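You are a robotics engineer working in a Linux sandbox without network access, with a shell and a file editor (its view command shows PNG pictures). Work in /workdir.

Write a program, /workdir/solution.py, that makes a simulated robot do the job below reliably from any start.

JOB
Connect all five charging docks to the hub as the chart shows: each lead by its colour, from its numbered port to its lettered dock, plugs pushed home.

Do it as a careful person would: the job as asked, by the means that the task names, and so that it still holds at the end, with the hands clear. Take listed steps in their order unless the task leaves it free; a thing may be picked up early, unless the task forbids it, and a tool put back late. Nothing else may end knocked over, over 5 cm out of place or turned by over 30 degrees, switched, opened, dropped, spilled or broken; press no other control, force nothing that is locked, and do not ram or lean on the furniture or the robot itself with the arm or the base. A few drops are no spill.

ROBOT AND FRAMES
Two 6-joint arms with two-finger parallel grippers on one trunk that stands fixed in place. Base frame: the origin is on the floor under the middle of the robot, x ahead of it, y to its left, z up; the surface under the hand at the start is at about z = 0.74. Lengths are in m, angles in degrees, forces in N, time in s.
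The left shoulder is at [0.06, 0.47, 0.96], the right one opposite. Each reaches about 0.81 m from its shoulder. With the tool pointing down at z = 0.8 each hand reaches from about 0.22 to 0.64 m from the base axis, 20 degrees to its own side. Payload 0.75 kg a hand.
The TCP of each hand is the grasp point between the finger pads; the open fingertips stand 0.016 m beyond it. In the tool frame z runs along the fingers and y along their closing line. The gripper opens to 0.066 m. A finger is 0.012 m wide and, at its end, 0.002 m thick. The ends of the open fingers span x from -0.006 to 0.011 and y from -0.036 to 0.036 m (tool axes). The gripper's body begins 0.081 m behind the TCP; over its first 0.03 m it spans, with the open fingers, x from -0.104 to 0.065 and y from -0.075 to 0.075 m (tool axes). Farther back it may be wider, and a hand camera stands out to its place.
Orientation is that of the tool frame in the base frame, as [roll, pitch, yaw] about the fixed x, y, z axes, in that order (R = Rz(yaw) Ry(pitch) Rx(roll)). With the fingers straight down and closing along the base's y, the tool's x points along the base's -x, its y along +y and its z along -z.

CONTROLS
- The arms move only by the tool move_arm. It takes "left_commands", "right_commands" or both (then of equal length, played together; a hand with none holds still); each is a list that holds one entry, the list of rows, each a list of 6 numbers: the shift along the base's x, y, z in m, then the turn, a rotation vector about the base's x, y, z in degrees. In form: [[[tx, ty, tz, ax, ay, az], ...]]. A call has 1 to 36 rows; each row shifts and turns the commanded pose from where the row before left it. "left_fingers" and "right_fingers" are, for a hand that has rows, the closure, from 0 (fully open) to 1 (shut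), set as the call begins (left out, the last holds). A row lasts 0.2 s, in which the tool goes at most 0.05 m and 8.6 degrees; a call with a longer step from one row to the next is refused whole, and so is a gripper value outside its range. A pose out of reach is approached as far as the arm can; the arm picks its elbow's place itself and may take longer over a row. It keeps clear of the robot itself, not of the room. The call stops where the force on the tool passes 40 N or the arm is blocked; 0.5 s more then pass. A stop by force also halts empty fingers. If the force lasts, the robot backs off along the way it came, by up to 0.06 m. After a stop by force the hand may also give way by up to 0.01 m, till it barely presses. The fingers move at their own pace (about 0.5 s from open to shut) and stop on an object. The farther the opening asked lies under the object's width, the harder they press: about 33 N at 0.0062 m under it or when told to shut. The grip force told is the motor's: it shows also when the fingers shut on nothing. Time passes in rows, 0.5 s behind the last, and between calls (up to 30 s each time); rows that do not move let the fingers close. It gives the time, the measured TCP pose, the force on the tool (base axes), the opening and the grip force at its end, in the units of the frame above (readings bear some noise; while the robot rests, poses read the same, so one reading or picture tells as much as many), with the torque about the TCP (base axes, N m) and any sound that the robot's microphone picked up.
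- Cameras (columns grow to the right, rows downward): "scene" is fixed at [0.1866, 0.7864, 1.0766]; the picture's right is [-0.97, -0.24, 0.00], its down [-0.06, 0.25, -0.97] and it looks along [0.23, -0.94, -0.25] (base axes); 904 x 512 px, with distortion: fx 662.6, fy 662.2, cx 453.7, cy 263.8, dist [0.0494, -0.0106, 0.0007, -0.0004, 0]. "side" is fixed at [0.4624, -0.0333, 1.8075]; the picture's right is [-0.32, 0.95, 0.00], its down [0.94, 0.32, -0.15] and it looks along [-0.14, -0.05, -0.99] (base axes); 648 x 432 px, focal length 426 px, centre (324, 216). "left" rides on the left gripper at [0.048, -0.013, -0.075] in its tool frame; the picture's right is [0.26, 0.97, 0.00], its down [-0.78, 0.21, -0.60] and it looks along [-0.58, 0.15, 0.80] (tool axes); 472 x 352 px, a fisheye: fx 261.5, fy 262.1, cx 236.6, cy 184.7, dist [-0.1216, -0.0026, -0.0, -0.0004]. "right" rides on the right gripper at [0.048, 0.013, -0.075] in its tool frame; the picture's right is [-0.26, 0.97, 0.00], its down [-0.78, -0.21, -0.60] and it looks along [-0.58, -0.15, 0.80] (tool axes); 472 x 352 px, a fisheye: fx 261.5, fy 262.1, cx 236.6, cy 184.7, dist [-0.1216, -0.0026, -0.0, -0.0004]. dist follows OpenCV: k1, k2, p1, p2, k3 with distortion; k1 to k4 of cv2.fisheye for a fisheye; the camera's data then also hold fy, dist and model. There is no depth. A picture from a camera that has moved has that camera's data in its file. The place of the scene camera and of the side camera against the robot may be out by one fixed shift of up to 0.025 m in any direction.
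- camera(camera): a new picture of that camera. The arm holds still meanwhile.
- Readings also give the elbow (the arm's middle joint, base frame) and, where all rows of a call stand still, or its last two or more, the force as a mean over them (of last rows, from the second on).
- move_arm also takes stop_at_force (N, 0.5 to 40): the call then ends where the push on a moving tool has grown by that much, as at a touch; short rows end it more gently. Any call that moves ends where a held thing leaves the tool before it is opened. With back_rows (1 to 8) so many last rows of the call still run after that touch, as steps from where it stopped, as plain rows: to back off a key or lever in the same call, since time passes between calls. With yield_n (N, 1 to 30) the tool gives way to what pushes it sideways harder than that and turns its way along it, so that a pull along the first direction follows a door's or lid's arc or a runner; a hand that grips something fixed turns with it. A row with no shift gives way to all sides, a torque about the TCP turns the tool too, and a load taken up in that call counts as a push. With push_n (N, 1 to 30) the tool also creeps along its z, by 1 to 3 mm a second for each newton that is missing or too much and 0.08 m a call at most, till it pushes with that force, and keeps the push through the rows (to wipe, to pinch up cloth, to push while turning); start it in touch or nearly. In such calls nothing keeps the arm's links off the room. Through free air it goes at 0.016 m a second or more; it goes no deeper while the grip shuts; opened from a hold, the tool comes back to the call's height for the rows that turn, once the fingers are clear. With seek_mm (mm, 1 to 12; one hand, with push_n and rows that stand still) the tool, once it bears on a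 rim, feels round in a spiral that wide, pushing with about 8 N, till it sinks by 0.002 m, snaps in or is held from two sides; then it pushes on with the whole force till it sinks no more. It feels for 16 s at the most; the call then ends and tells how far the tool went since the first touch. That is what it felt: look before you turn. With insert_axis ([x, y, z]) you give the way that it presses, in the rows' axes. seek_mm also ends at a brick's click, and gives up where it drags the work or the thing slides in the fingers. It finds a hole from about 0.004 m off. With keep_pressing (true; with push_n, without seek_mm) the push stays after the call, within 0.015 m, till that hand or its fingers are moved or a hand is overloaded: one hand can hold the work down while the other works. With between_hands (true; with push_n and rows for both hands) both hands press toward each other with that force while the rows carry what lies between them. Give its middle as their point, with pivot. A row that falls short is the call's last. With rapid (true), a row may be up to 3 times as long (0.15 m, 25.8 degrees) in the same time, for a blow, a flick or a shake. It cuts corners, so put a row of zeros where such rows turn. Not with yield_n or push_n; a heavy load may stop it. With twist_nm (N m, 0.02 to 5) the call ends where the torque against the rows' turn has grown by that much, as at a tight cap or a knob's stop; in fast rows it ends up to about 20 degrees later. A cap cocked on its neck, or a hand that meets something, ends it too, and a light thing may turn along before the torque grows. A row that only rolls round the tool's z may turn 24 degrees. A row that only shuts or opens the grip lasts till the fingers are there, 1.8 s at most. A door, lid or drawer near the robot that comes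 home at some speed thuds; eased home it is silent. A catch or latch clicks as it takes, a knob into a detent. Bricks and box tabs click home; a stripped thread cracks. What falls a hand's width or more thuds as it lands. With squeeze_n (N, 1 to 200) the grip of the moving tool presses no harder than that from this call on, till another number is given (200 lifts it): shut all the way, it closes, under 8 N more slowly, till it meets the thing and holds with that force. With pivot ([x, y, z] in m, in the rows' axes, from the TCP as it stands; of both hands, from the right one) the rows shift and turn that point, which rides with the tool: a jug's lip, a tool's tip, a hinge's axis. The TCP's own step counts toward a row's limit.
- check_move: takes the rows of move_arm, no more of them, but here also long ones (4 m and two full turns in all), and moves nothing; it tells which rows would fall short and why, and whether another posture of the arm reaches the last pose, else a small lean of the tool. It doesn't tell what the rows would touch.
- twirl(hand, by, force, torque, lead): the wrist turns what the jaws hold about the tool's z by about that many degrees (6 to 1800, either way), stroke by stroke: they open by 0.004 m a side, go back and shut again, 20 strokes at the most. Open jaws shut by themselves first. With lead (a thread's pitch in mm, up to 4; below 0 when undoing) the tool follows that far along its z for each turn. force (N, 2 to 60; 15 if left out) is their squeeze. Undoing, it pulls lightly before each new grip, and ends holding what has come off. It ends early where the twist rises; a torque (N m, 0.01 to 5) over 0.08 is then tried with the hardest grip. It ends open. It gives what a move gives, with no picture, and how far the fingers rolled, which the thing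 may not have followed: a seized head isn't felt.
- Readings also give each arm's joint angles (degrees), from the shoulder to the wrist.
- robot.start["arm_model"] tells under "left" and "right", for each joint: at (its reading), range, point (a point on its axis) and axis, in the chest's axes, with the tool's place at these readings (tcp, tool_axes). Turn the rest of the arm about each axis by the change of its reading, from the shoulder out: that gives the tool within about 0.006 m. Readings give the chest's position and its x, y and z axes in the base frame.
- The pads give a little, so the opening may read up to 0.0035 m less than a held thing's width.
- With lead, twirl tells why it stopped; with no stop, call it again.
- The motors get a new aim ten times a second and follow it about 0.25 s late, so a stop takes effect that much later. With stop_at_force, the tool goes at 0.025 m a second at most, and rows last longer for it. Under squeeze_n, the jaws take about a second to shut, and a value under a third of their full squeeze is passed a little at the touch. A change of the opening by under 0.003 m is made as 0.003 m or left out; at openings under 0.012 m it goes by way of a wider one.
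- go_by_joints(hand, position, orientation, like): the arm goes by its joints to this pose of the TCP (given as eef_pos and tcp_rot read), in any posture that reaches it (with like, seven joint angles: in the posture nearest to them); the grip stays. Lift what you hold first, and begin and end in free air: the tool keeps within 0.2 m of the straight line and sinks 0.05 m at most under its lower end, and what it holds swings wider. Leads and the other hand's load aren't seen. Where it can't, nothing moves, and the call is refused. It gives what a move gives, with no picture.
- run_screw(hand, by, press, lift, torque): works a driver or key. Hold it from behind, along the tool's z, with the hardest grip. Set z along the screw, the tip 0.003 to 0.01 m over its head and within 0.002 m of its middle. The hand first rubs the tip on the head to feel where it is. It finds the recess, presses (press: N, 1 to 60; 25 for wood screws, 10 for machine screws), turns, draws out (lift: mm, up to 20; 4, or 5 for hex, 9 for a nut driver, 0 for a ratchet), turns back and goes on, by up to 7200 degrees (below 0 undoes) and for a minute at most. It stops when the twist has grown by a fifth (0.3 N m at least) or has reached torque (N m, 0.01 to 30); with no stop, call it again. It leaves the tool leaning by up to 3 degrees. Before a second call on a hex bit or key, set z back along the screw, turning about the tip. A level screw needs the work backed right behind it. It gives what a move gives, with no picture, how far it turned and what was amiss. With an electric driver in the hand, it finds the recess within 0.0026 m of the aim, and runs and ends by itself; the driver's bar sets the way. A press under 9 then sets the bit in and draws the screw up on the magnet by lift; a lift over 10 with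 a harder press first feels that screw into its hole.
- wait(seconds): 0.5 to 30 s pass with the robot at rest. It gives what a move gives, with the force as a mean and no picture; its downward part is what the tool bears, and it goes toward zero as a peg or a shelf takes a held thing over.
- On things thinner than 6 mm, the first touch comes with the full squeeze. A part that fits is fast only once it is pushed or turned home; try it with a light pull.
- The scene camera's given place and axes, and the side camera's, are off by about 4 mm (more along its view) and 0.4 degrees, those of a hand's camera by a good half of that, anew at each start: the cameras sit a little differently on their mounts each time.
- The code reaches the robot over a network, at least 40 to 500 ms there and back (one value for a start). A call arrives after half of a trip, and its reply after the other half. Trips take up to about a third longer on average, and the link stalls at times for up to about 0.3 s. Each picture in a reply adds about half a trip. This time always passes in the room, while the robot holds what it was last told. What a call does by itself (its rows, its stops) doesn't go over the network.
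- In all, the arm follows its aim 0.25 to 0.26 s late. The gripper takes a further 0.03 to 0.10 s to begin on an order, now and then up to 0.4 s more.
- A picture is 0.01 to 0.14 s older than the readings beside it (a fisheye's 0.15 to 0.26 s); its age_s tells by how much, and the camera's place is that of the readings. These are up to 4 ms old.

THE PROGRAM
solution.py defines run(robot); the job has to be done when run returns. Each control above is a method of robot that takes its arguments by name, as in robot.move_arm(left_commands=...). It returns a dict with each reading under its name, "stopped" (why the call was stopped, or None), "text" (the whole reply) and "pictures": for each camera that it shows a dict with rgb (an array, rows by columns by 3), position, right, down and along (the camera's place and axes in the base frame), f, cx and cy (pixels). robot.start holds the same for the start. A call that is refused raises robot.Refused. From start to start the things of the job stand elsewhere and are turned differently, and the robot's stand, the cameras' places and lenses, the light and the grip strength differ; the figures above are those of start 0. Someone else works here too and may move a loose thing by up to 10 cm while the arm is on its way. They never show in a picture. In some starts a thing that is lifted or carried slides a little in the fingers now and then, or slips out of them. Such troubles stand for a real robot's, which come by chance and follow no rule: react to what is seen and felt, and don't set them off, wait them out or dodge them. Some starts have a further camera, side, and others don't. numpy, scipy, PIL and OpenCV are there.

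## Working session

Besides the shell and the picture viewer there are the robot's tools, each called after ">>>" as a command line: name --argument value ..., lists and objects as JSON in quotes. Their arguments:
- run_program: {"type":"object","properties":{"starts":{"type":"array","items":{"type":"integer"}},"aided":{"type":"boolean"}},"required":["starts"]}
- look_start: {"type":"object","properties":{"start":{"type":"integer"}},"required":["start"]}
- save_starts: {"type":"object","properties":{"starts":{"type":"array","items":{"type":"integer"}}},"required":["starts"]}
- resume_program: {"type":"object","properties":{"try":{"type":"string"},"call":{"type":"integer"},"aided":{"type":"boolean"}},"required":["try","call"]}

Start 0 reads:
time: 0.0
left_eef_pos: [0.287, 0.0377, 1.0441]
left_tcp_rot: [178.8, -0.6, 179.8]
left_wrist_force: [0.8, 0.4, 0.7]
left_torque: [0.03, 0.04, -0.02]
left_width: 0.066
left_finger_force: 0.1
left_joint angles: [62.3, 28.8, 0.0, 51.7, 0.0, 100.8, 62.0]
left_elbow: [0.152, 0.2959, 1.1941]
right_eef_pos: [0.3287, -0.2591, 1.0631]
right_tcp_rot: [-179.3, -0.9, -180.0]
right_wrist_force: [0.1, -0.6, 0.4]
right_torque: [0.04, 0.02, 0.01]
right_width: 0.066
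right_finger_force: 0.1
right_joint angles: [38.1, -2.7, 0.0, 92.6, 0.0, 91.2, 38.1]
right_elbow: [0.0959, -0.442, 1.2621]
chest position: [-0.0002, -0.0, 0.9601]
chest axes: [[1.0, -0.0002, 0.0], [0.0002, 1.0, 0.0], [0.0, 0.0, 1.0]]
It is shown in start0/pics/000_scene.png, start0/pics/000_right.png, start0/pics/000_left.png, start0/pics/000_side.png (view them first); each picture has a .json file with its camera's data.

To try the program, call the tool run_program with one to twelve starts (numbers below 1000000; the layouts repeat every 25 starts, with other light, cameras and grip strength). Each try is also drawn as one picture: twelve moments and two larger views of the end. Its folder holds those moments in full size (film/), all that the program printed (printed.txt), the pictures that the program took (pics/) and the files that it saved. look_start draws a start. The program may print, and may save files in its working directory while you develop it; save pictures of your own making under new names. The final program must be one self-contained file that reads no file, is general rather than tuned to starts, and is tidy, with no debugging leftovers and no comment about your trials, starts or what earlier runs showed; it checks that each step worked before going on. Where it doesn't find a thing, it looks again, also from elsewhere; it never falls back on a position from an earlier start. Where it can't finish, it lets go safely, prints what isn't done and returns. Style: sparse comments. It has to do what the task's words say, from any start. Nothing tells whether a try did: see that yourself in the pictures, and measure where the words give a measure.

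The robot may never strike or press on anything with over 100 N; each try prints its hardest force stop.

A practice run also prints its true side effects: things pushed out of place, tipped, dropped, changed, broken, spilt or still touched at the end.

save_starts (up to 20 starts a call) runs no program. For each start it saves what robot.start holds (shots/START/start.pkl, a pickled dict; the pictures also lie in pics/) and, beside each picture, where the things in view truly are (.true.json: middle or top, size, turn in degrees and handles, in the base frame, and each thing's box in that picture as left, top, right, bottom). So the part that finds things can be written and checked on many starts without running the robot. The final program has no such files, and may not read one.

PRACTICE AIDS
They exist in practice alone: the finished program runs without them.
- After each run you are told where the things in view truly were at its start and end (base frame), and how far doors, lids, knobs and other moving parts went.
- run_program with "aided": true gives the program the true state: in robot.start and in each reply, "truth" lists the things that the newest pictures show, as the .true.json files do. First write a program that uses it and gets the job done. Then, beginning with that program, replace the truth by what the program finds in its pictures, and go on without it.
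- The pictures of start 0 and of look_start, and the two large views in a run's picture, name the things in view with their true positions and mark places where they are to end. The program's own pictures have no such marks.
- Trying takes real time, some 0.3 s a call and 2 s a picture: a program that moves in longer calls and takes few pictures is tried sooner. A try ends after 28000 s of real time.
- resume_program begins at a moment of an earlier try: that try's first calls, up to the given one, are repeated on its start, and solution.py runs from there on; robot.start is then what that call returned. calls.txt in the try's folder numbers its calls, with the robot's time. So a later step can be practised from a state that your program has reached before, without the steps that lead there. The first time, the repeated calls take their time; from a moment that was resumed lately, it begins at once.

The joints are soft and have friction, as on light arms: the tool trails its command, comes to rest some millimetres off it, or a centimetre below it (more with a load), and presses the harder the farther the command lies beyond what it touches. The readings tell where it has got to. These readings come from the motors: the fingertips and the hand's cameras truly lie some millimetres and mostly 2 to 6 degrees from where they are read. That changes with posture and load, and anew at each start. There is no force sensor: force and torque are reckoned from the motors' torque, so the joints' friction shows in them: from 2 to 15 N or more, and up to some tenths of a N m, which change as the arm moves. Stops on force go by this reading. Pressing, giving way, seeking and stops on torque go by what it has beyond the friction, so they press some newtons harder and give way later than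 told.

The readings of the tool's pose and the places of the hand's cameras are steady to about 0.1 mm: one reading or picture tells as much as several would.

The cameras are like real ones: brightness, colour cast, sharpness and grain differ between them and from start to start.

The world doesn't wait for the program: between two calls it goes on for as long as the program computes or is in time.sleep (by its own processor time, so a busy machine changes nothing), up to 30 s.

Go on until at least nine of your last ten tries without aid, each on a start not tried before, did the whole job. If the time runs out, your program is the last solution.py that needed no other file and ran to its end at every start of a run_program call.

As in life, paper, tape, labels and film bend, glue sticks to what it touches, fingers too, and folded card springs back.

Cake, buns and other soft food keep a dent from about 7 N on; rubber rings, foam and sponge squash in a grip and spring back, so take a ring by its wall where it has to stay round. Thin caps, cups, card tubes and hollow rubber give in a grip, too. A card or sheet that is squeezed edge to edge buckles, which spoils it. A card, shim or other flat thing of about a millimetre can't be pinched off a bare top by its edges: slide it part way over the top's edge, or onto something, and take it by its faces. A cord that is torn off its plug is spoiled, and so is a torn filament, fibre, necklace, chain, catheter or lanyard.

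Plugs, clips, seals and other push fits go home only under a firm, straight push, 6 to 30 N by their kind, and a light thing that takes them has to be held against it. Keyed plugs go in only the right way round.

```bash
cd /workdir; ls -laR . | head -60; nproc; free -g; python3 -c "import cv2, numpy, scipy; print(cv2.__version__, numpy.__version__, scipy.__version__)"; pip list 2>/dev/null
```

```text
.:
total 16
drwxr-xr-x  4 agent agent 4096 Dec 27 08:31 .
drwxr-xr-x 22 root  root  4096 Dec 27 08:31 ..
drwxr-xr-x  2 agent agent 4096 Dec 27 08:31 pics
drwxr-xr-x  3 agent agent 4096 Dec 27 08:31 start0

./pics:
total 8
drwxr-xr-x 2 agent agent 4096 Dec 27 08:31 .
drwxr-xr-x 4 agent agent 4096 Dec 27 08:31 ..

./start0:
total 12
drwxr-xr-x 3 agent agent 4096 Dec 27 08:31 .
drwxr-xr-x 4 agent agent 4096 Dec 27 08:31 ..
drwxr-xr-x 2 agent agent 4096 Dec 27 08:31 pics

./start0/pics:
total 1624
drwxr-xr-x 2 agent agent   4096 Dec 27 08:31 .
drwxr-xr-x 3 agent agent   4096 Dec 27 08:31 ..
-rw-r--r-- 1 agent agent    272 Jan  1  1970 000_left.json
-rw-r--r-- 1 agent agent 231731 Jan  1  1970 000_left.png
-rw-r--r-- 1 agent agent    275 Jan  1  1970 000_right.json
-rw-r--r-- 1 agent agent 273782 Jan  1  1970 000_right.png
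-rw-r--r-- 1 agent agent    278 Jan  1  1970 000_scene.json
-rw-r--r-- 1 agent agent 736571 Jan  1  1970 000_scene.png
-rw-r--r-- 1 agent agent    198 Jan  1  1970 000_side.json
-rw-r--r-- 1 agent agent 389851 Jan  1  1970 000_side.png
2
               total        used        free      shared  buff/cache   available
Mem:               3           0           3           0           0           3
Swap:              0           0           0
4.12.0 2.3.5 1.16.1
```

View /workdir/start0/pics/000_scene.png

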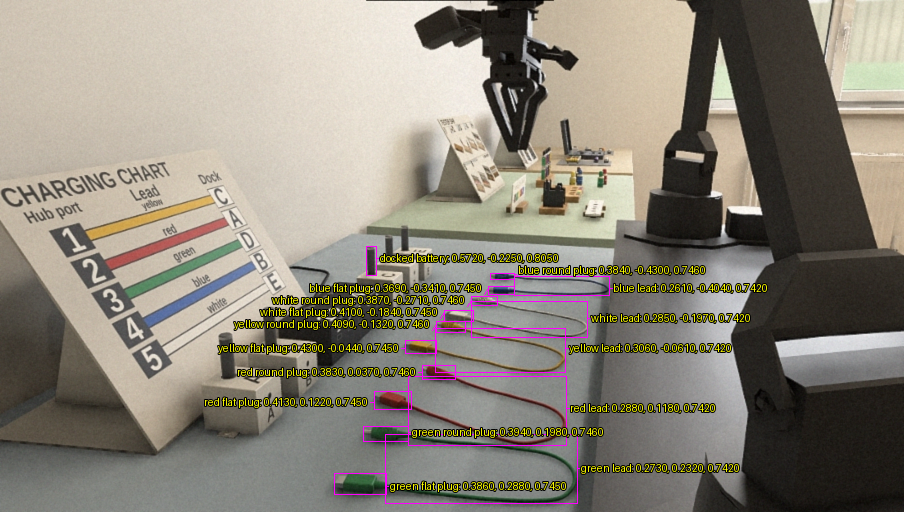

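View /workdir/start0/pics/000_side.png

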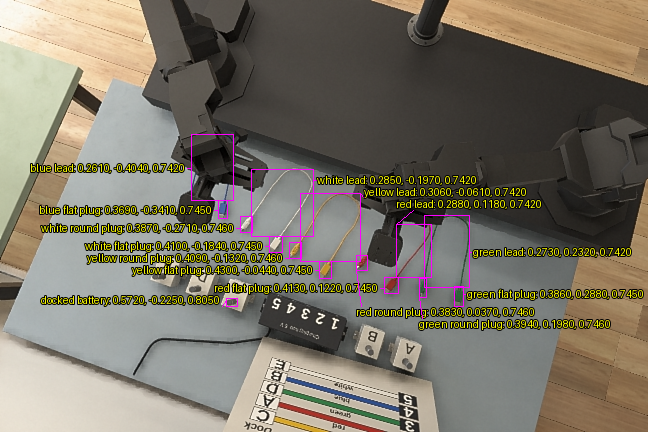

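View /workdir/start0/pics/000_left.png

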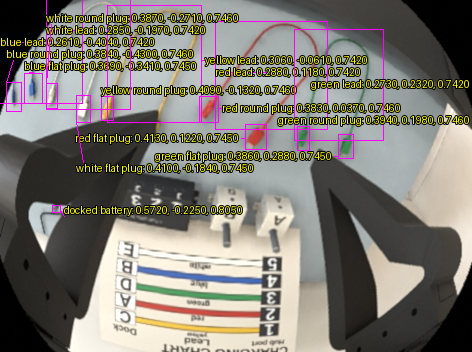

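View /workdir/start0/pics/000_right.png

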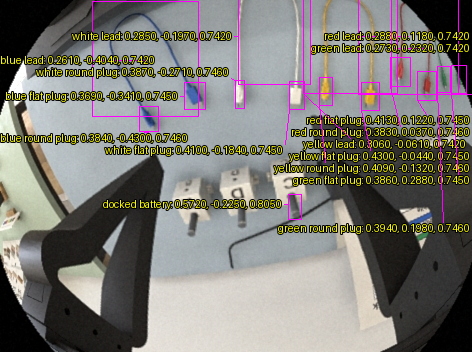

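>>> save_starts --starts '[0,1,2,3,4,5,6,7,8,9,10,11]'

```text
shots/0: start.pkl, pics/000_scene.true.json, pics/000_right.true.json, pics/000_left.true.json, pics/000_side.true.json
shots/1: start.pkl, pics/000_scene.true.json, pics/000_right.true.json, pics/000_left.true.json, pics/000_side.true.json
shots/2: start.pkl, pics/000_scene.true.json, pics/000_right.true.json, pics/000_left.true.json, pics/000_side.true.json
shots/3: start.pkl, pics/000_scene.true.json, pics/000_right.true.json, pics/000_left.true.json, pics/000_side.true.json
shots/4: start.pkl, pics/000_scene.true.json, pics/000_right.true.json, pics/000_left.true.json, pics/000_side.true.json
shots/5: start.pkl, pics/000_scene.true.json, pics/000_right.true.json, pics/000_left.true.json, pics/000_side.true.json
shots/6: start.pkl, pics/000_scene.true.json, pics/000_right.true.json, pics/000_left.true.json, pics/000_side.true.json
shots/7: start.pkl, pics/000_scene.true.json, pics/000_right.true.json, pics/000_left.true.json, pics/000_side.true.json
shots/8: start.pkl, pics/000_scene.true.json, pics/000_right.true.json, pics/000_left.true.json, pics/000_side.true.json
shots/9: start.pkl, pics/000_scene.true.json, pics/000_right.true.json, pics/000_left.true.json, pics/000_side.true.json
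shots/10: start.pkl, pics/000_scene.true.json, pics/000_right.true.json, pics/000_left.true.json, pics/000_side.true.json
shots/11: start.pkl, pics/000_scene.true.json, pics/000_right.true.json, pics/000_left.true.json, pics/000_side.true.json
```

```bash
cd /workdir; python3 -c "
import pickle,numpy as np
s=pickle.load(open('shots/0/start.pkl','rb'))
def show(d,ind=0):
    for k,v in d.items():
        if isinstance(v,dict):
            print(' '*ind+str(k)+':'); show(v,ind+2)
        elif isinstance(v,np.ndarray) and v.size>20: print(' '*ind+str(k),v.shape,v.dtype)
        else: print(' '*ind+str(k),repr(v))
show(s)
"; cat shots/0/pics/000_side.true.json; ls shots/0/pics
```

```text
stopped None
text 'time: 0.0\nleft_eef_pos: [0.287, 0.0377, 1.0441]\nleft_tcp_rot: [178.8, -0.6, 179.8]\nleft_wrist_force: [0.8, 0.4, 0.7]\nleft_torque: [0.03, 0.04, -0.02]\nleft_width: 0.066\nleft_finger_force: 0.1\nleft_joint angles: [62.3, 28.8, 0.0, 51.7, 0.0, 100.8, 62.0]\nleft_elbow: [0.152, 0.2959, 1.1941]\nright_eef_pos: [0.3287, -0.2591, 1.0631]\nright_tcp_rot: [-179.3, -0.9, -180.0]\nright_wrist_force: [0.1, -0.6, 0.4]\nright_torque: [0.04, 0.02, 0.01]\nright_width: 0.066\nright_finger_force: 0.1\nright_joint angles: [38.1, -2.7, 0.0, 92.6, 0.0, 91.2, 38.1]\nright_elbow: [0.0959, -0.442, 1.2621]\nchest position: [-0.0002, -0.0, 0.9601]\nchest axes: [[1.0, -0.0002, 0.0], [0.0002, 1.0, 0.0], [0.0, 0.0, 1.0]]'
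time 0.0
left_eef_pos [0.287, 0.0377, 1.0441]
left_tcp_rot [178.8, -0.6, 179.8]
left_wrist_force [0.8, 0.4, 0.7]
left_torque [0.03, 0.04, -0.02]
left_width 0.066
left_finger_force 0.1
left_joint angles [62.3, 28.8, 0.0, 51.7, 0.0, 100.8, 62.0]
left_elbow [0.152, 0.2959, 1.1941]
right_eef_pos [0.3287, -0.2591, 1.0631]
right_tcp_rot [-179.3, -0.9, -180.0]
right_wrist_force [0.1, -0.6, 0.4]
right_torque [0.04, 0.02, 0.01]
right_width 0.066
right_finger_force 0.1
right_joint angles [38.1, -2.7, 0.0, 92.6, 0.0, 91.2, 38.1]
right_elbow [0.0959, -0.442, 1.2621]
chest position [-0.0002, -0.0, 0.9601]
chest axes [[1.0, -0.0002, 0.0], [0.0002, 1.0, 0.0], [0.0, 0.0, 1.0]]
pictures:
  scene:
    position array([0.1866, 0.7864, 1.0766])
    right array([-0.9705, -0.2411,  0.    ])
    down array([-0.0613,  0.2467, -0.9672])
    along array([ 0.2331, -0.9386, -0.2542])
    f 662.6
    cx 453.7
    cy 263.8
    fy 662.2
    dist array([ 0.0494, -0.0106,  0.0007, -0.0004,  0.    ])
    model 'radial'
    age_s 0.085
    rgb (512, 904, 3) uint8
  right:
    position array([ 0.2826, -0.2451,  1.1386])
    right array([ 0.2542,  0.967 , -0.0173])
    down array([ 0.7856, -0.196 ,  0.5869])
    along array([ 0.5641, -0.1628, -0.8095])
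    f 261.5
    cx 236.6
    cy 184.7
    fy 262.1
    dist array([-0.1216, -0.0026, -0.    , -0.0004])
    model 'fisheye'
    age_s 0.217
    rgb (352, 472, 3) uint8
  left:
    position array([0.2404, 0.0233, 1.12  ])
    right array([-0.2532,  0.9671,  0.0216])
    down array([0.7831, 0.1918, 0.5917])
    along array([ 0.5681,  0.1667, -0.8058])
    f 261.5
    cx 236.6
    cy 184.7
    fy 262.1
    dist array([-0.1216, -0.0026, -0.    , -0.0004])
    model 'fisheye'
    age_s 0.173
    rgb (352, 472, 3) uint8
  side:
    position array([ 0.4624, -0.0333,  1.8075])
    right array([-0.3212,  0.947 ,  0.    ])
    down array([ 0.9367,  0.3177, -0.1475])
    along array([-0.1397, -0.0474, -0.9891])
    f 426.5
    cx 324.0
    cy 216.0
    age_s 0.099
    rgb (432, 648, 3) uint8
arm_model:
  left:
    at [62.27, 28.82, 0.0, 51.69, 0.02, 100.81, 62.0]
    range [[-175.0, 175.0], [-104.0, 70.0], [0.0, 0.0], [2.0, 178.0], [-175.0, 175.0], [-105.0, 126.0], [-175.0, 175.0]]
    point [[0.06, 0.47, -0.048], [0.06, 0.47, 0.0], [0.06, 0.47, 0.0], [0.1515, 0.2958, 0.2342], [0.2433, 0.1212, 0.2671], [0.2892, 0.0339, 0.2836], [0.288, 0.036, 0.1789]]
    axis [[0.0, 0.0, -1.0], [0.8852, 0.4652, 0.0], [0.0, 0.0, 0.0], [0.8852, 0.4652, 0.0], [-0.4589, 0.8731, -0.165], [0.8852, 0.4652, -0.0004], [0.011, -0.0201, 0.9997]]
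    slides [False, False, False, False, False, False, False]
    tcp [0.2871, 0.0379, 0.084]
    tool_axes [[-0.9999, 0.0039, 0.0103], [0.0041, 0.9998, 0.0201], [-0.0102, 0.0201, -0.9997]]
  right:
    at [38.14, -2.68, 0.0, 92.62, 0.0, 91.2, 38.06]
    range [[-175.0, 175.0], [-104.0, 70.0], [0.0, 0.0], [2.0, 178.0], [-175.0, 175.0], [-105.0, 126.0], [-175.0, 175.0]]
    point [[0.06, -0.47, -0.0481], [0.06, -0.47, 0.0], [0.06, -0.47, 0.0], [0.0958, -0.4419, 0.3025], [0.2531, -0.3184, 0.3027], [0.3317, -0.2566, 0.3027], [0.33, -0.2579, 0.198]]
    axis [[0.0, 0.0, 1.0], [-0.6176, 0.7865, 0.0], [0.0, 0.0, 0.0], [-0.6176, 0.7865, 0.0], [0.7865, 0.6176, 0.001], [-0.6176, 0.7865, 0.0001], [-0.0158, -0.0123, -0.9998]]
    slides [False, False, False, False, False, False, False]
    tcp [0.3286, -0.2591, 0.103]
    tool_axes [[-0.9999, -0.0005, 0.015], [-0.0007, 0.9999, -0.0123], [-0.015, -0.0123, -0.9998]]
{"time_s": 0.0, "things": [{"name": "red lead", "centre": [0.288, 0.118, 0.742], "corners": [[0.391, 0.129, 0.745], [0.248, 0.174, 0.742], [0.219, 0.108, 0.742], [0.361, 0.045, 0.746]], "top_z": 0.746, "box": [396, 224, 431, 277]}, {"name": "red flat plug", "centre": [0.413, 0.122, 0.745], "size": [0.017, 0.01, 0.047], "yaw": -109.0, "tilt": 90, "foot_top_z": [0.74, 0.75], "box": [384, 277, 398, 293]}, {"name": "red round plug", "centre": [0.383, 0.037, 0.746], "size": [0.012, 0.012, 0.048], "yaw": -109.0, "tilt": 90, "foot_top_z": [0.74, 0.752], "box": [356, 255, 367, 270]}, {"name": "blue lead", "centre": [0.261, -0.404, 0.742], "corners": [[0.361, -0.434, 0.746], [0.347, -0.345, 0.745], [0.188, -0.388, 0.742], [0.209, -0.448, 0.742]], "top_z": 0.746, "box": [191, 134, 233, 200]}, {"name": "blue flat plug", "centre": [0.369, -0.341, 0.745], "size": [0.017, 0.01, 0.047],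 "yaw": -81.0, "tilt": 90, "foot_top_z": [0.74, 0.75], "box": [218, 200, 227, 218]}, {"name": "blue round plug", "centre": [0.384, -0.43, 0.746], "size": [0.012, 0.012, 0.048], "yaw": -81.0, "tilt": 90, "foot_top_z": [0.74, 0.752]}, {"name": "yellow lead", "centre": [0.306, -0.061, 0.742], "corners": [[0.408, -0.039, 0.745], [0.253, -0.014, 0.742], [0.237, -0.074, 0.742], [0.387, -0.127, 0.746]], "top_z": 0.746, "box": [300, 193, 360, 261]}, {"name": "yellow flat plug", "centre": [0.43, -0.044, 0.745], "size": [0.017, 0.01, 0.047], "yaw": -103.0, "tilt": 90, "foot_top_z": [0.74, 0.75], "box": [319, 261, 331, 278]}, {"name": "yellow round plug", "centre": [0.409, -0.132, 0.746], "size": [0.012, 0.012, 0.048], "yaw": -104.0, "tilt": 90, "foot_top_z": [0.74, 0.752], "box": [289, 242, 301, 258]}, {"name": "green lead", "centre": [0.273, 0.232, 0.742], "corners": [[0.371, 0.196, 0.746], [0.363, 0.286, 0.745], [0.204, 0.257, 0.742], [0.212, 0.196, 0.742]], "top_z": 0.746, "box": [424, 215, 469, 287]}, {"name": "green flat plug", "centre": [0.386, 0.288, 0.745], "size": [0.017, 0.01, 0.047], "yaw": -85.0, "tilt": 90, "foot_top_z": [0.74, 0.75], "box": [454, 286, 463, 306]}, {"name": "green round plug", "centre": [0.394, 0.198, 0.746], "size": [0.012, 0.012, 0.048], "yaw": -85.0, "tilt": 90, "foot_top_z": [0.74, 0.752], "box": [419, 278, 426, 297]}, {"name": "white lead", "centre": [0.285, -0.197, 0.742], "corners": [[0.388, -0.178, 0.745], [0.229, -0.15, 0.742], [0.215, -0.21, 0.742], [0.365, -0.265, 0.746]], "top_z": 0.746, "box": [251, 169, 313, 236]}, {"name": "white flat plug", "centre": [0.41, -0.184, 0.745], "size": [0.017, 0.01, 0.047], "yaw": -105.0, "tilt": 90, "foot_top_z": [0.74, 0.75], "box": [269, 236, 282, 252]}, {"name": "white round plug", "centre": [0.387, -0.271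, 0.746], "size": [0.012, 0.012, 0.048], "yaw": -105.0, "tilt": 90, "foot_top_z": [0.74, 0.752], "box": [240, 216, 252, 232]}, {"name": "docked battery", "centre": [0.572, -0.225, 0.805], "size": [0.014, 0.014, 0.07], "yaw": -90.0, "tilt": 180, "foot_top_z": [0.77, 0.84], "box": [226, 298, 237, 306]}]}000_left.json
000_left.png
000_left.true.json
000_right.json
000_right.png
000_right.true.json
000_scene.json
000_scene.png
000_scene.true.json
000_side.json
000_side.png
000_side.true.json
```

```bash
cd /workdir; mkdir -p v; python3 -c "
import cv2,numpy as np
for name,cols in (('scene',2),('side',3)):
    ims=[cv2.imread(f'shots/{i}/pics/000_{name}.png') for i in range(1,7)]
    rows=[np.hstack(ims[i:i+cols]) for i in range(0,6,cols)]
    cv2.imwrite(f'v/m_{name}.png',np.vstack(rows))
"
```

```text
(no output)
```

View /workdir/v/m_scene.png

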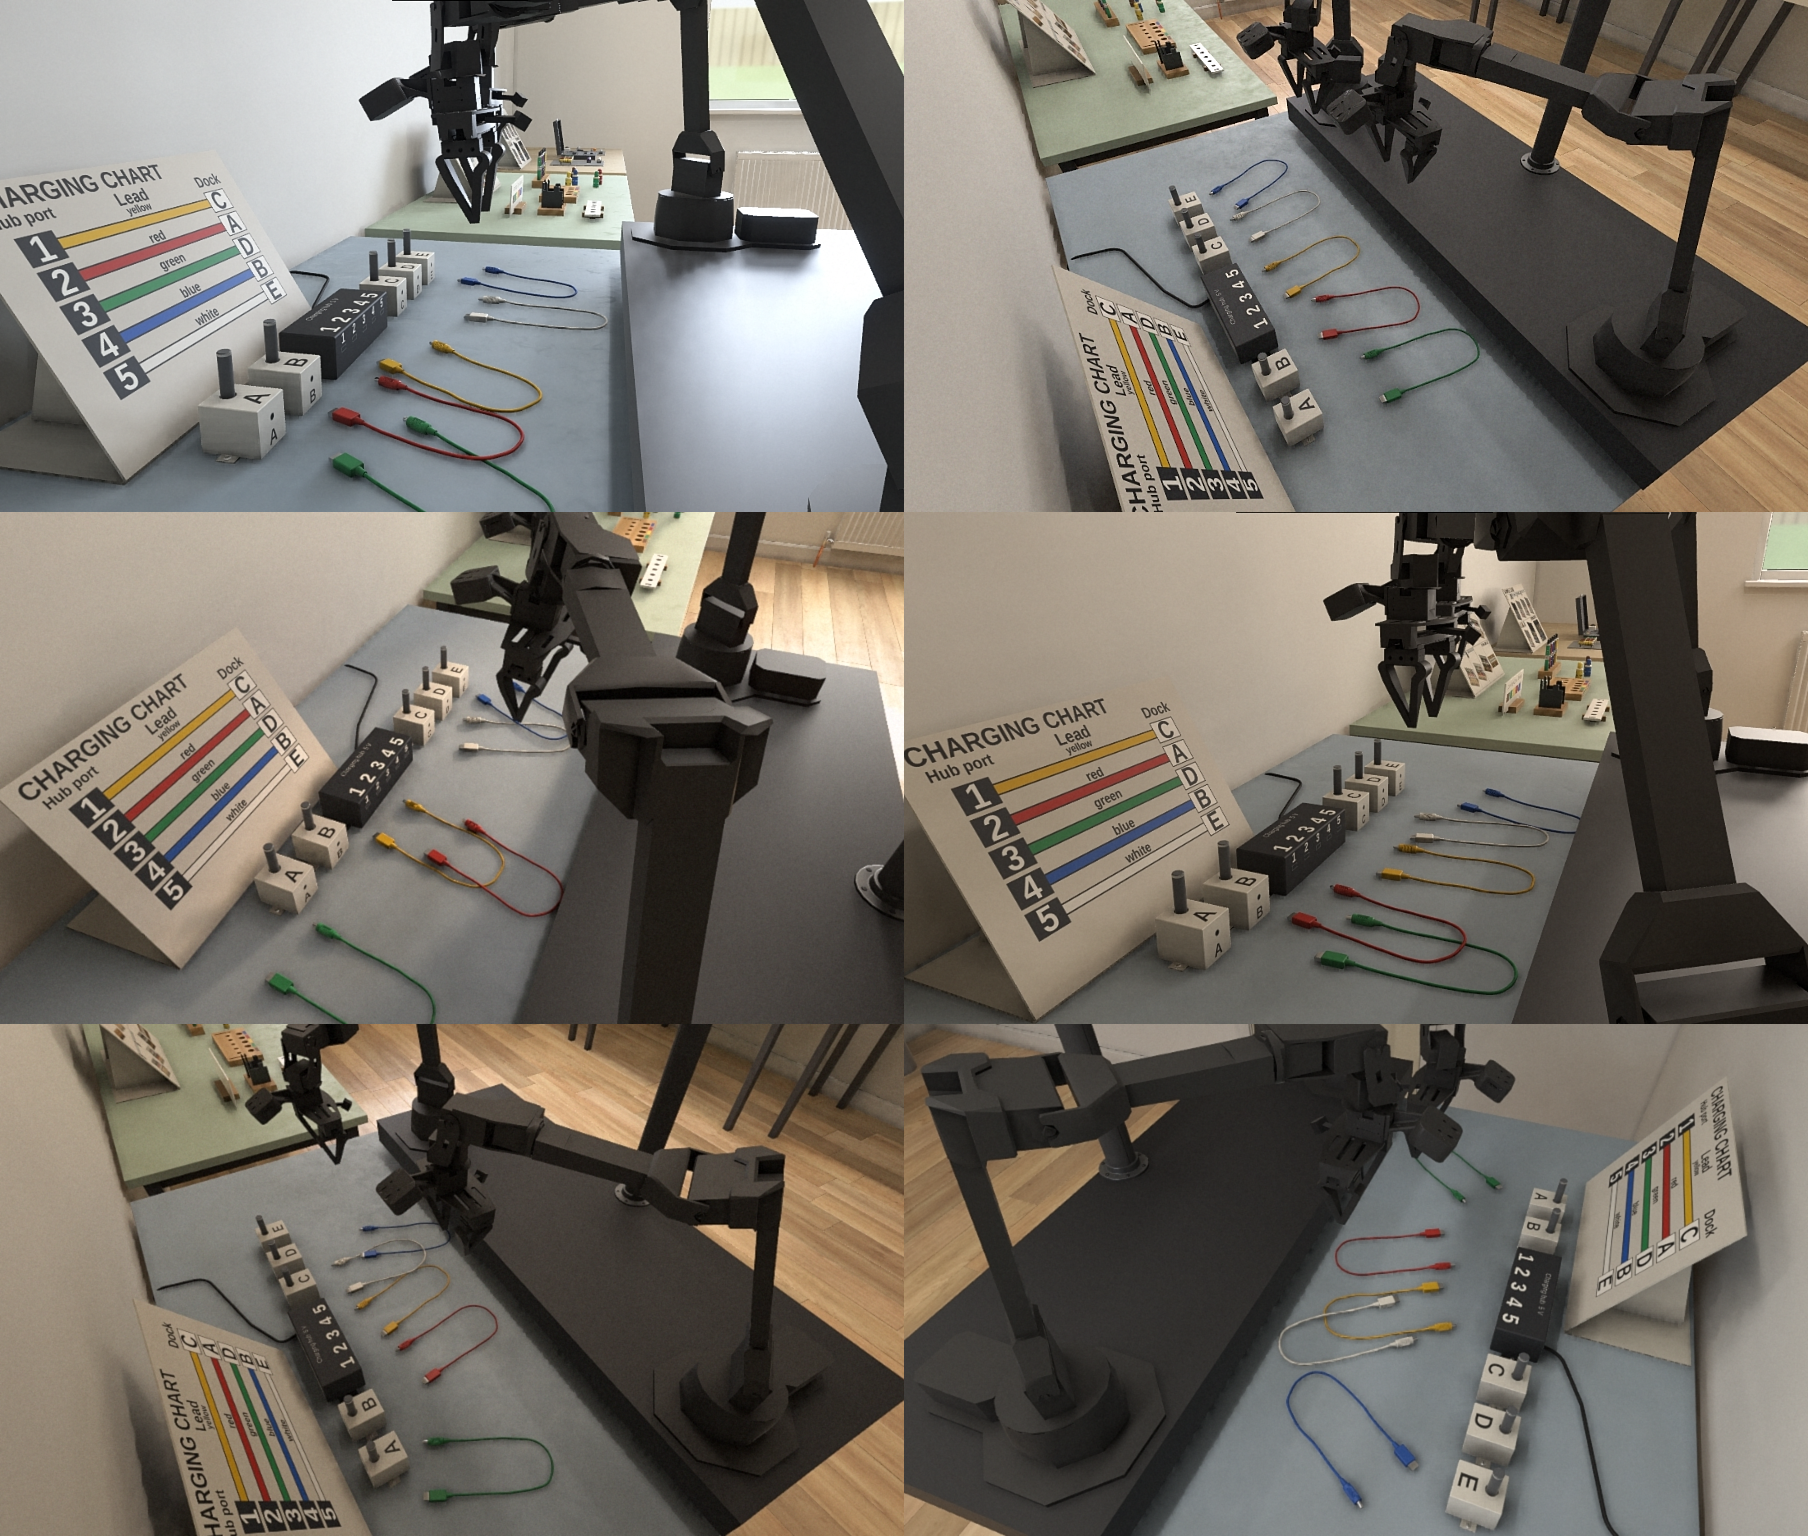

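View /workdir/v/m_side.png

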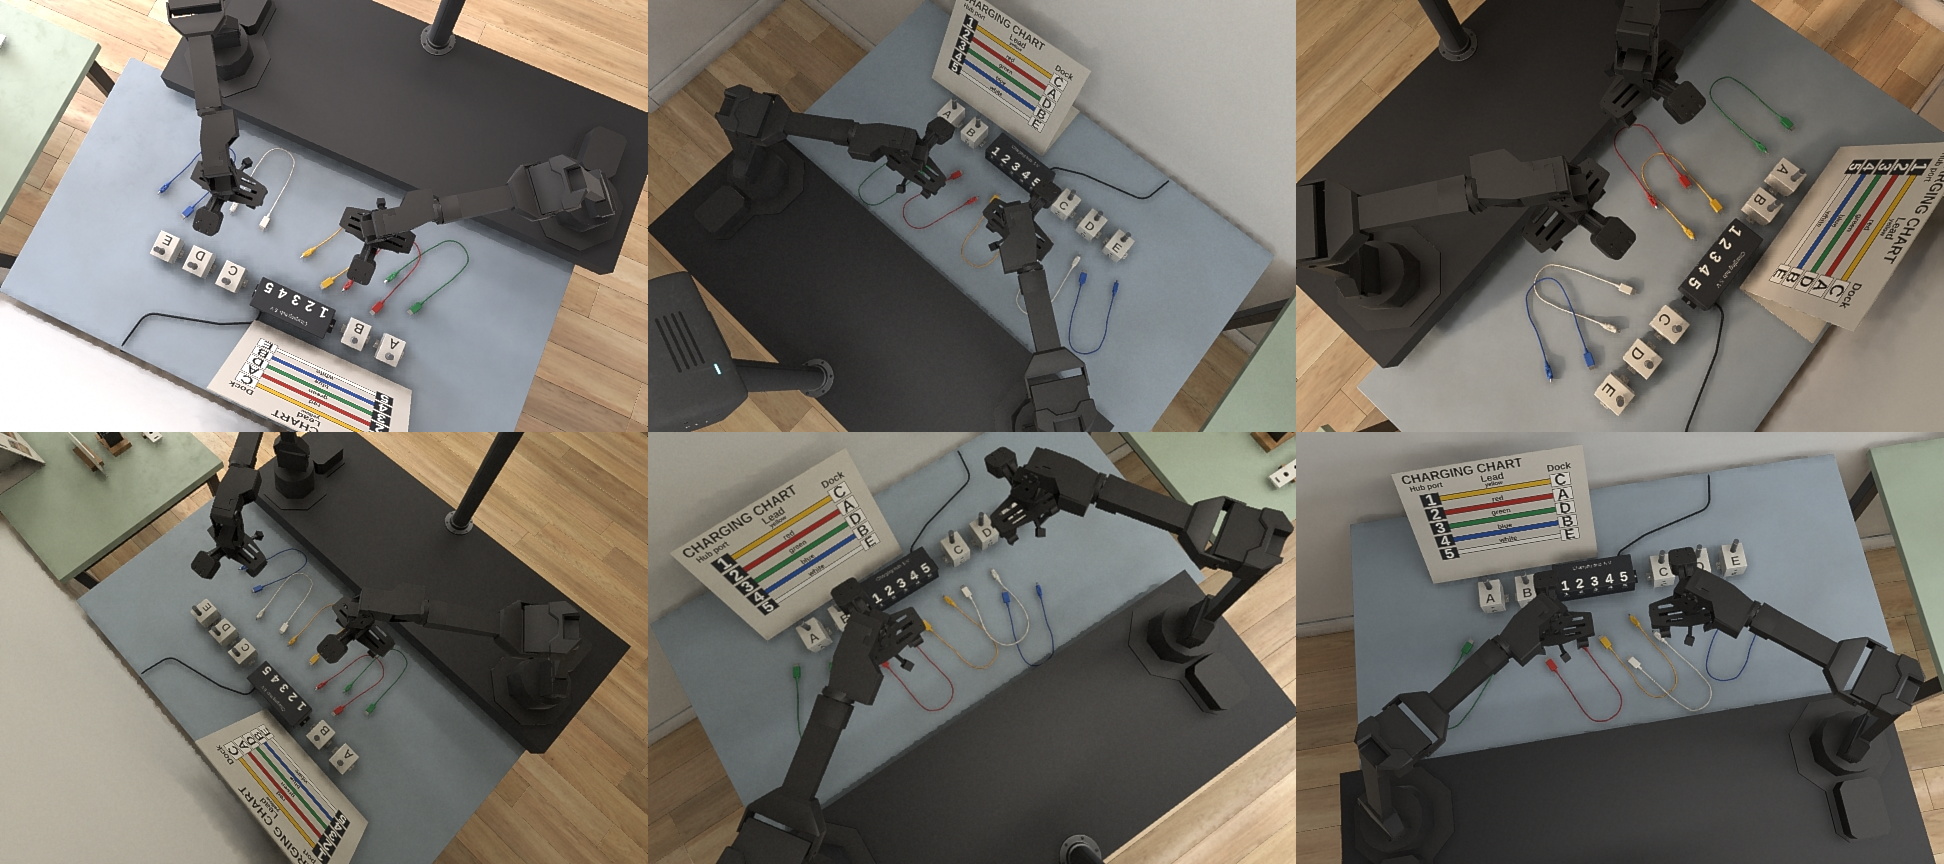

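```bash
cd /workdir; python3 -c "
import json,pickle
for i in range(12):
    T={}
    for c in ['scene','side','left','right']:
        try:
            for t in json.load(open(f'shots/{i}/pics/000_{c}.true.json'))['things']:
                T[t['name']]=t
        except Exception as e: print(e)
    s=pickle.load(open(f'shots/{i}/start.pkl','rb'))
    print(i,s['left_eef_pos'],s['right_eef_pos'],s['chest position'], s['pictures']['left']['f'],s['pictures']['left']['dist'],s['pictures']['scene']['position'])
    print('  ',' | '.join(f\"{k.replace(' plug','')} {v['centre'][0]:.3f},{v['centre'][1]:.3f},{v['centre'][2]:.3f} {v.get('yaw'):.0f}/{v.get('tilt')}\" for k,v in sorted(T.items()) if 'lead' not in k))
"
```

```text
0 [0.287, 0.0377, 1.0441] [0.3287, -0.2591, 1.0631] [-0.0002, -0.0, 0.9601] 261.5 [-0.1216 -0.0026 -0.     -0.0004] [0.1866 0.7864 1.0766]
   blue flat 0.369,-0.341,0.745 -81/90 | blue round 0.384,-0.430,0.746 -81/90 | docked battery 0.572,-0.225,0.805 -90/180 | green flat 0.386,0.288,0.745 -85/90 | green round 0.394,0.198,0.746 -85/90 | red flat 0.413,0.122,0.745 -109/90 | red round 0.383,0.037,0.746 -109/90 | white flat 0.410,-0.184,0.745 -105/90 | white round 0.387,-0.271,0.746 -105/90 | yellow flat 0.430,-0.044,0.745 -103/90 | yellow round 0.409,-0.132,0.746 -104/90
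1 [0.3497, 0.0445, 0.9695] [0.3956, -0.2526, 0.9932] [0.0001, 0.0001, 0.9599] 261.5 [-0.1216 -0.0026 -0.     -0.0004] [0.2029 0.739  1.0779]
   blue flat 0.451,-0.407,0.745 -109/90 | blue round 0.422,-0.492,0.746 -109/90 | docked battery 0.572,-0.225,0.805 -90/180 | green flat 0.435,0.222,0.745 -118/90 | green round 0.391,0.136,0.746 -118/90 | red flat 0.474,0.134,0.745 -111/90 | red round 0.454,0.045,0.746 -108/90 | white flat 0.395,-0.214,0.745 -93/90 | white round 0.391,-0.304,0.746 -93/90 | yellow flat 0.470,-0.004,0.745 -122/90 | yellow round 0.422,-0.080,0.746 -122/90
2 [0.2749, 0.0904, 1.0564] [0.3064, -0.1758, 1.0687] [0.0, -0.0001, 0.9601] 261.5 [-0.1216 -0.0026 -0.     -0.0004] [0.6351 0.6038 1.4933]
   blue flat 0.431,-0.338,0.745 -67/90 | blue round 0.467,-0.421,0.746 -67/90 | docked battery 0.572,-0.175,0.805 -90/180 | green flat 0.397,0.287,0.745 -98/90 | green round 0.384,0.198,0.746 -98/90 | red flat 0.430,0.119,0.745 -109/90 | red round 0.401,0.034,0.746 -109/90 | white flat 0.442,-0.207,0.745 -82/90 | white round 0.455,-0.296,0.746 -82/90 | yellow flat 0.444,-0.013,0.745 -83/90 | yellow round 0.455,-0.103,0.746 -83/90
3 [0.2789, 0.0765, 1.0482] [0.3108, -0.1687, 1.0559] [0.0001, -0.0, 0.9601] 261.5 [-0.1216 -0.0026 -0.     -0.0004] [0.1294 0.6837 1.4399]
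   blue flat 0.472,-0.340,0.745 -120/90 | blue round 0.424,-0.414,0.746 -122/90 | docked battery 0.572,-0.175,0.805 -90/180 | green flat 0.482,0.375,0.745 -97/90 | green round 0.471,0.286,0.746 -97/90 | red flat 0.384,0.104,0.745 -106/90 | red round 0.357,0.019,0.746 -108/90 | white flat 0.437,-0.175,0.745 -72/90 | white round 0.465,-0.261,0.746 -73/90 | yellow flat 0.475,0.104,0.745 -104/90 | yellow round 0.468,0.014,0.746 -100/90
4 [0.3445, 0.0783, 1.0135] [0.4097, -0.2577, 1.009] [0.0001, 0.0001, 0.96] 261.5 [-0.1216 -0.0026 -0.     -0.0004] [0.0982 0.8126 1.1765]
   blue flat 0.380,-0.316,0.745 -108/90 | blue round 0.359,-0.406,0.746 -112/90 | docked battery 0.572,-0.265,0.805 -90/180 | green flat 0.399,0.207,0.745 -88/90 | green round 0.402,0.117,0.746 -88/90 | red flat 0.470,0.145,0.745 -99/90 | red round 0.455,0.056,0.746 -99/90 | white flat 0.411,-0.156,0.745 -74/90 | white round 0.434,-0.243,0.746 -77/90 | yellow flat 0.413,-0.016,0.745 -85/90 | yellow round 0.421,-0.106,0.746 -85/90
5 [0.3382, 0.1018, 1.04] [0.4142, -0.2596, 1.0153] [-0.0, 0.0001, 0.9599] 261.5 [-0.1216 -0.0026 -0.     -0.0004] [0.6219 0.578  1.5378]
   blue flat 0.379,-0.218,0.745 -111/90 | blue round 0.347,-0.302,0.746 -111/90 | docked battery 0.572,-0.265,0.805 -90/180 | green flat 0.506,0.338,0.745 -117/90 | green round 0.466,0.258,0.746 -117/90 | red flat 0.408,0.141,0.745 -81/90 | red round 0.423,0.052,0.746 -81/90 | white flat 0.447,-0.139,0.745 -90/90 | white round 0.447,-0.229,0.746 -90/90 | yellow flat 0.429,0.000,0.745 -75/90 | yellow round 0.453,-0.087,0.746 -75/90
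6 [0.3418, 0.0899, 0.9699] [0.3149, -0.1604, 1.0345] [-0.0001, 0.0002, 0.9599] 261.5 [-0.1216 -0.0026 -0.     -0.0004] [ 0.5259 -0.7107  1.4862]
   blue flat 0.453,-0.327,0.745 -123/90 | blue round 0.404,-0.403,0.746 -123/90 | docked battery 0.572,0.160,0.805 -90/180 | green flat 0.442,0.327,0.745 -128/90 | green round 0.386,0.256,0.746 -128/90 | red flat 0.366,0.129,0.745 -63/90 | red round 0.407,0.049,0.746 -63/90 | white flat 0.339,-0.069,0.745 -53/90 | white round 0.394,-0.140,0.746 -53/90 | yellow flat 0.401,-0.009,0.745 -61/90 | yellow round 0.444,-0.087,0.746 -61/90
7 [0.2769, 0.0847, 1.0476] [0.3553, -0.2196, 1.0236] [0.0001, -0.0, 0.9598] 261.5 [-0.1216 -0.0026 -0.     -0.0004] [0.248  0.6382 1.5354]
   blue flat 0.438,-0.339,0.745 -109/90 | blue round 0.408,-0.424,0.746 -109/90 | docked battery 0.572,-0.175,0.805 -90/180 | green flat 0.402,0.262,0.745 -94/90 | green round 0.395,0.173,0.746 -94/90 | red flat 0.444,0.137,0.745 -83/90 | red round 0.455,0.048,0.746 -85/90 | white flat 0.437,-0.068,0.745 -84/90 | white round 0.446,-0.158,0.746 -84/90 | yellow flat 0.434,0.094,0.745 -84/90 | yellow round 0.442,0.004,0.746 -85/90
8 [0.329, 0.13, 1.0054] [0.2596, -0.1272, 1.084] [-0.0, -0.0, 0.9599] 261.5 [-0.1216 -0.0026 -0.     -0.0004] [ 0.1077 -0.7053  1.4109]
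   blue flat 0.455,-0.307,0.745 -79/90 | blue round 0.472,-0.395,0.746 -79/90 | docked battery 0.572,0.160,0.805 -90/180 | green flat 0.485,0.322,0.745 -119/90 | green round 0.442,0.244,0.746 -119/90 | red flat 0.395,0.035,0.745 -68/90 | red round 0.428,-0.043,0.746 -62/90 | white flat 0.365,-0.183,0.745 -58/90 | white round 0.413,-0.259,0.746 -58/90 | yellow flat 0.460,-0.006,0.745 -91/90 | yellow round 0.456,-0.099,0.746 -81/90
9 [0.3521, 0.014, 0.9689] [0.3584, -0.3184, 1.0624] [-0.0001, -0.0001, 0.9601] 261.5 [-0.1216 -0.0026 -0.     -0.0004] [-0.2702  0.4091  1.1862]
   blue flat 0.396,-0.407,0.745 -57/90 | blue round 0.445,-0.482,0.746 -57/90 | docked battery 0.572,0.060,0.805 -90/180 | green flat 0.422,0.151,0.745 -60/90 | green round 0.467,0.073,0.746 -60/90 | red flat 0.464,-0.064,0.745 -106/90 | red round 0.440,-0.150,0.746 -108/90 | white flat 0.432,-0.241,0.745 -95/90 | white round 0.424,-0.331,0.746 -95/90 | yellow flat 0.458,-0.106,0.745 -96/90 | yellow round 0.449,-0.195,0.746 -96/90
10 [0.3284, 0.1308, 1.0255] [0.3933, -0.1357, 0.9704] [0.0, -0.0, 0.9601] 261.5 [-0.1216 -0.0026 -0.     -0.0004] [0.2085 0.8322 1.1326]
   blue flat 0.478,-0.289,0.745 -85/90 | blue round 0.486,-0.379,0.746 -85/90 | docked battery 0.572,-0.125,0.805 -90/180 | green flat 0.368,0.357,0.745 -56/90 | green round 0.418,0.282,0.746 -56/90 | red flat 0.388,0.166,0.745 -92/90 | red round 0.387,0.075,0.746 -93/90 | white flat 0.368,-0.098,0.745 -77/90 | white round 0.388,-0.186,0.746 -77/90 | yellow flat 0.453,0.081,0.745 -104/90 | yellow round 0.460,-0.010,0.746 -93/90
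11 [0.3269, 0.1337, 1.01] [0.3204, -0.15, 1.0356] [0.0001, 0.0001, 0.96] 261.5 [-0.1216 -0.0026 -0.     -0.0004] [0.1585 0.8231 1.0633]
   blue flat 0.351,-0.219,0.745 -67/90 | blue round 0.387,-0.301,0.746 -67/90 | docked battery 0.572,0.160,0.805 -90/180 | green flat 0.414,0.295,0.745 -50/90 | green round 0.472,0.226,0.746 -52/90 | red flat 0.459,0.137,0.745 -112/88 | red round 0.424,0.055,0.746 -116/90 | white flat 0.477,-0.125,0.745 -86/90 | white round 0.483,-0.214,0.746 -86/90 | yellow flat 0.414,-0.020,0.745 -96/90 | yellow round 0.405,-0.109,0.746 -96/90
```

```bash
cd /workdir; python3 -c "
import cv2,numpy as np
im=cv2.imread('shots/1/pics/000_scene.png')[220:512,170:560]
a=cv2.resize(im,None,fx=4,fy=4,interpolation=cv2.INTER_CUBIC)
cv2.imwrite('v/a.png',a)
ims=[cv2.imread(f'shots/{i}/pics/000_{n}.png') for i in range(0,6) for n in ('left','right')]
rows=[np.hstack(ims[i:i+4]) for i in range(0,12,4)]
cv2.imwrite(f'v/b.png',np.vstack(rows))
"
```

```text
(no output)
```

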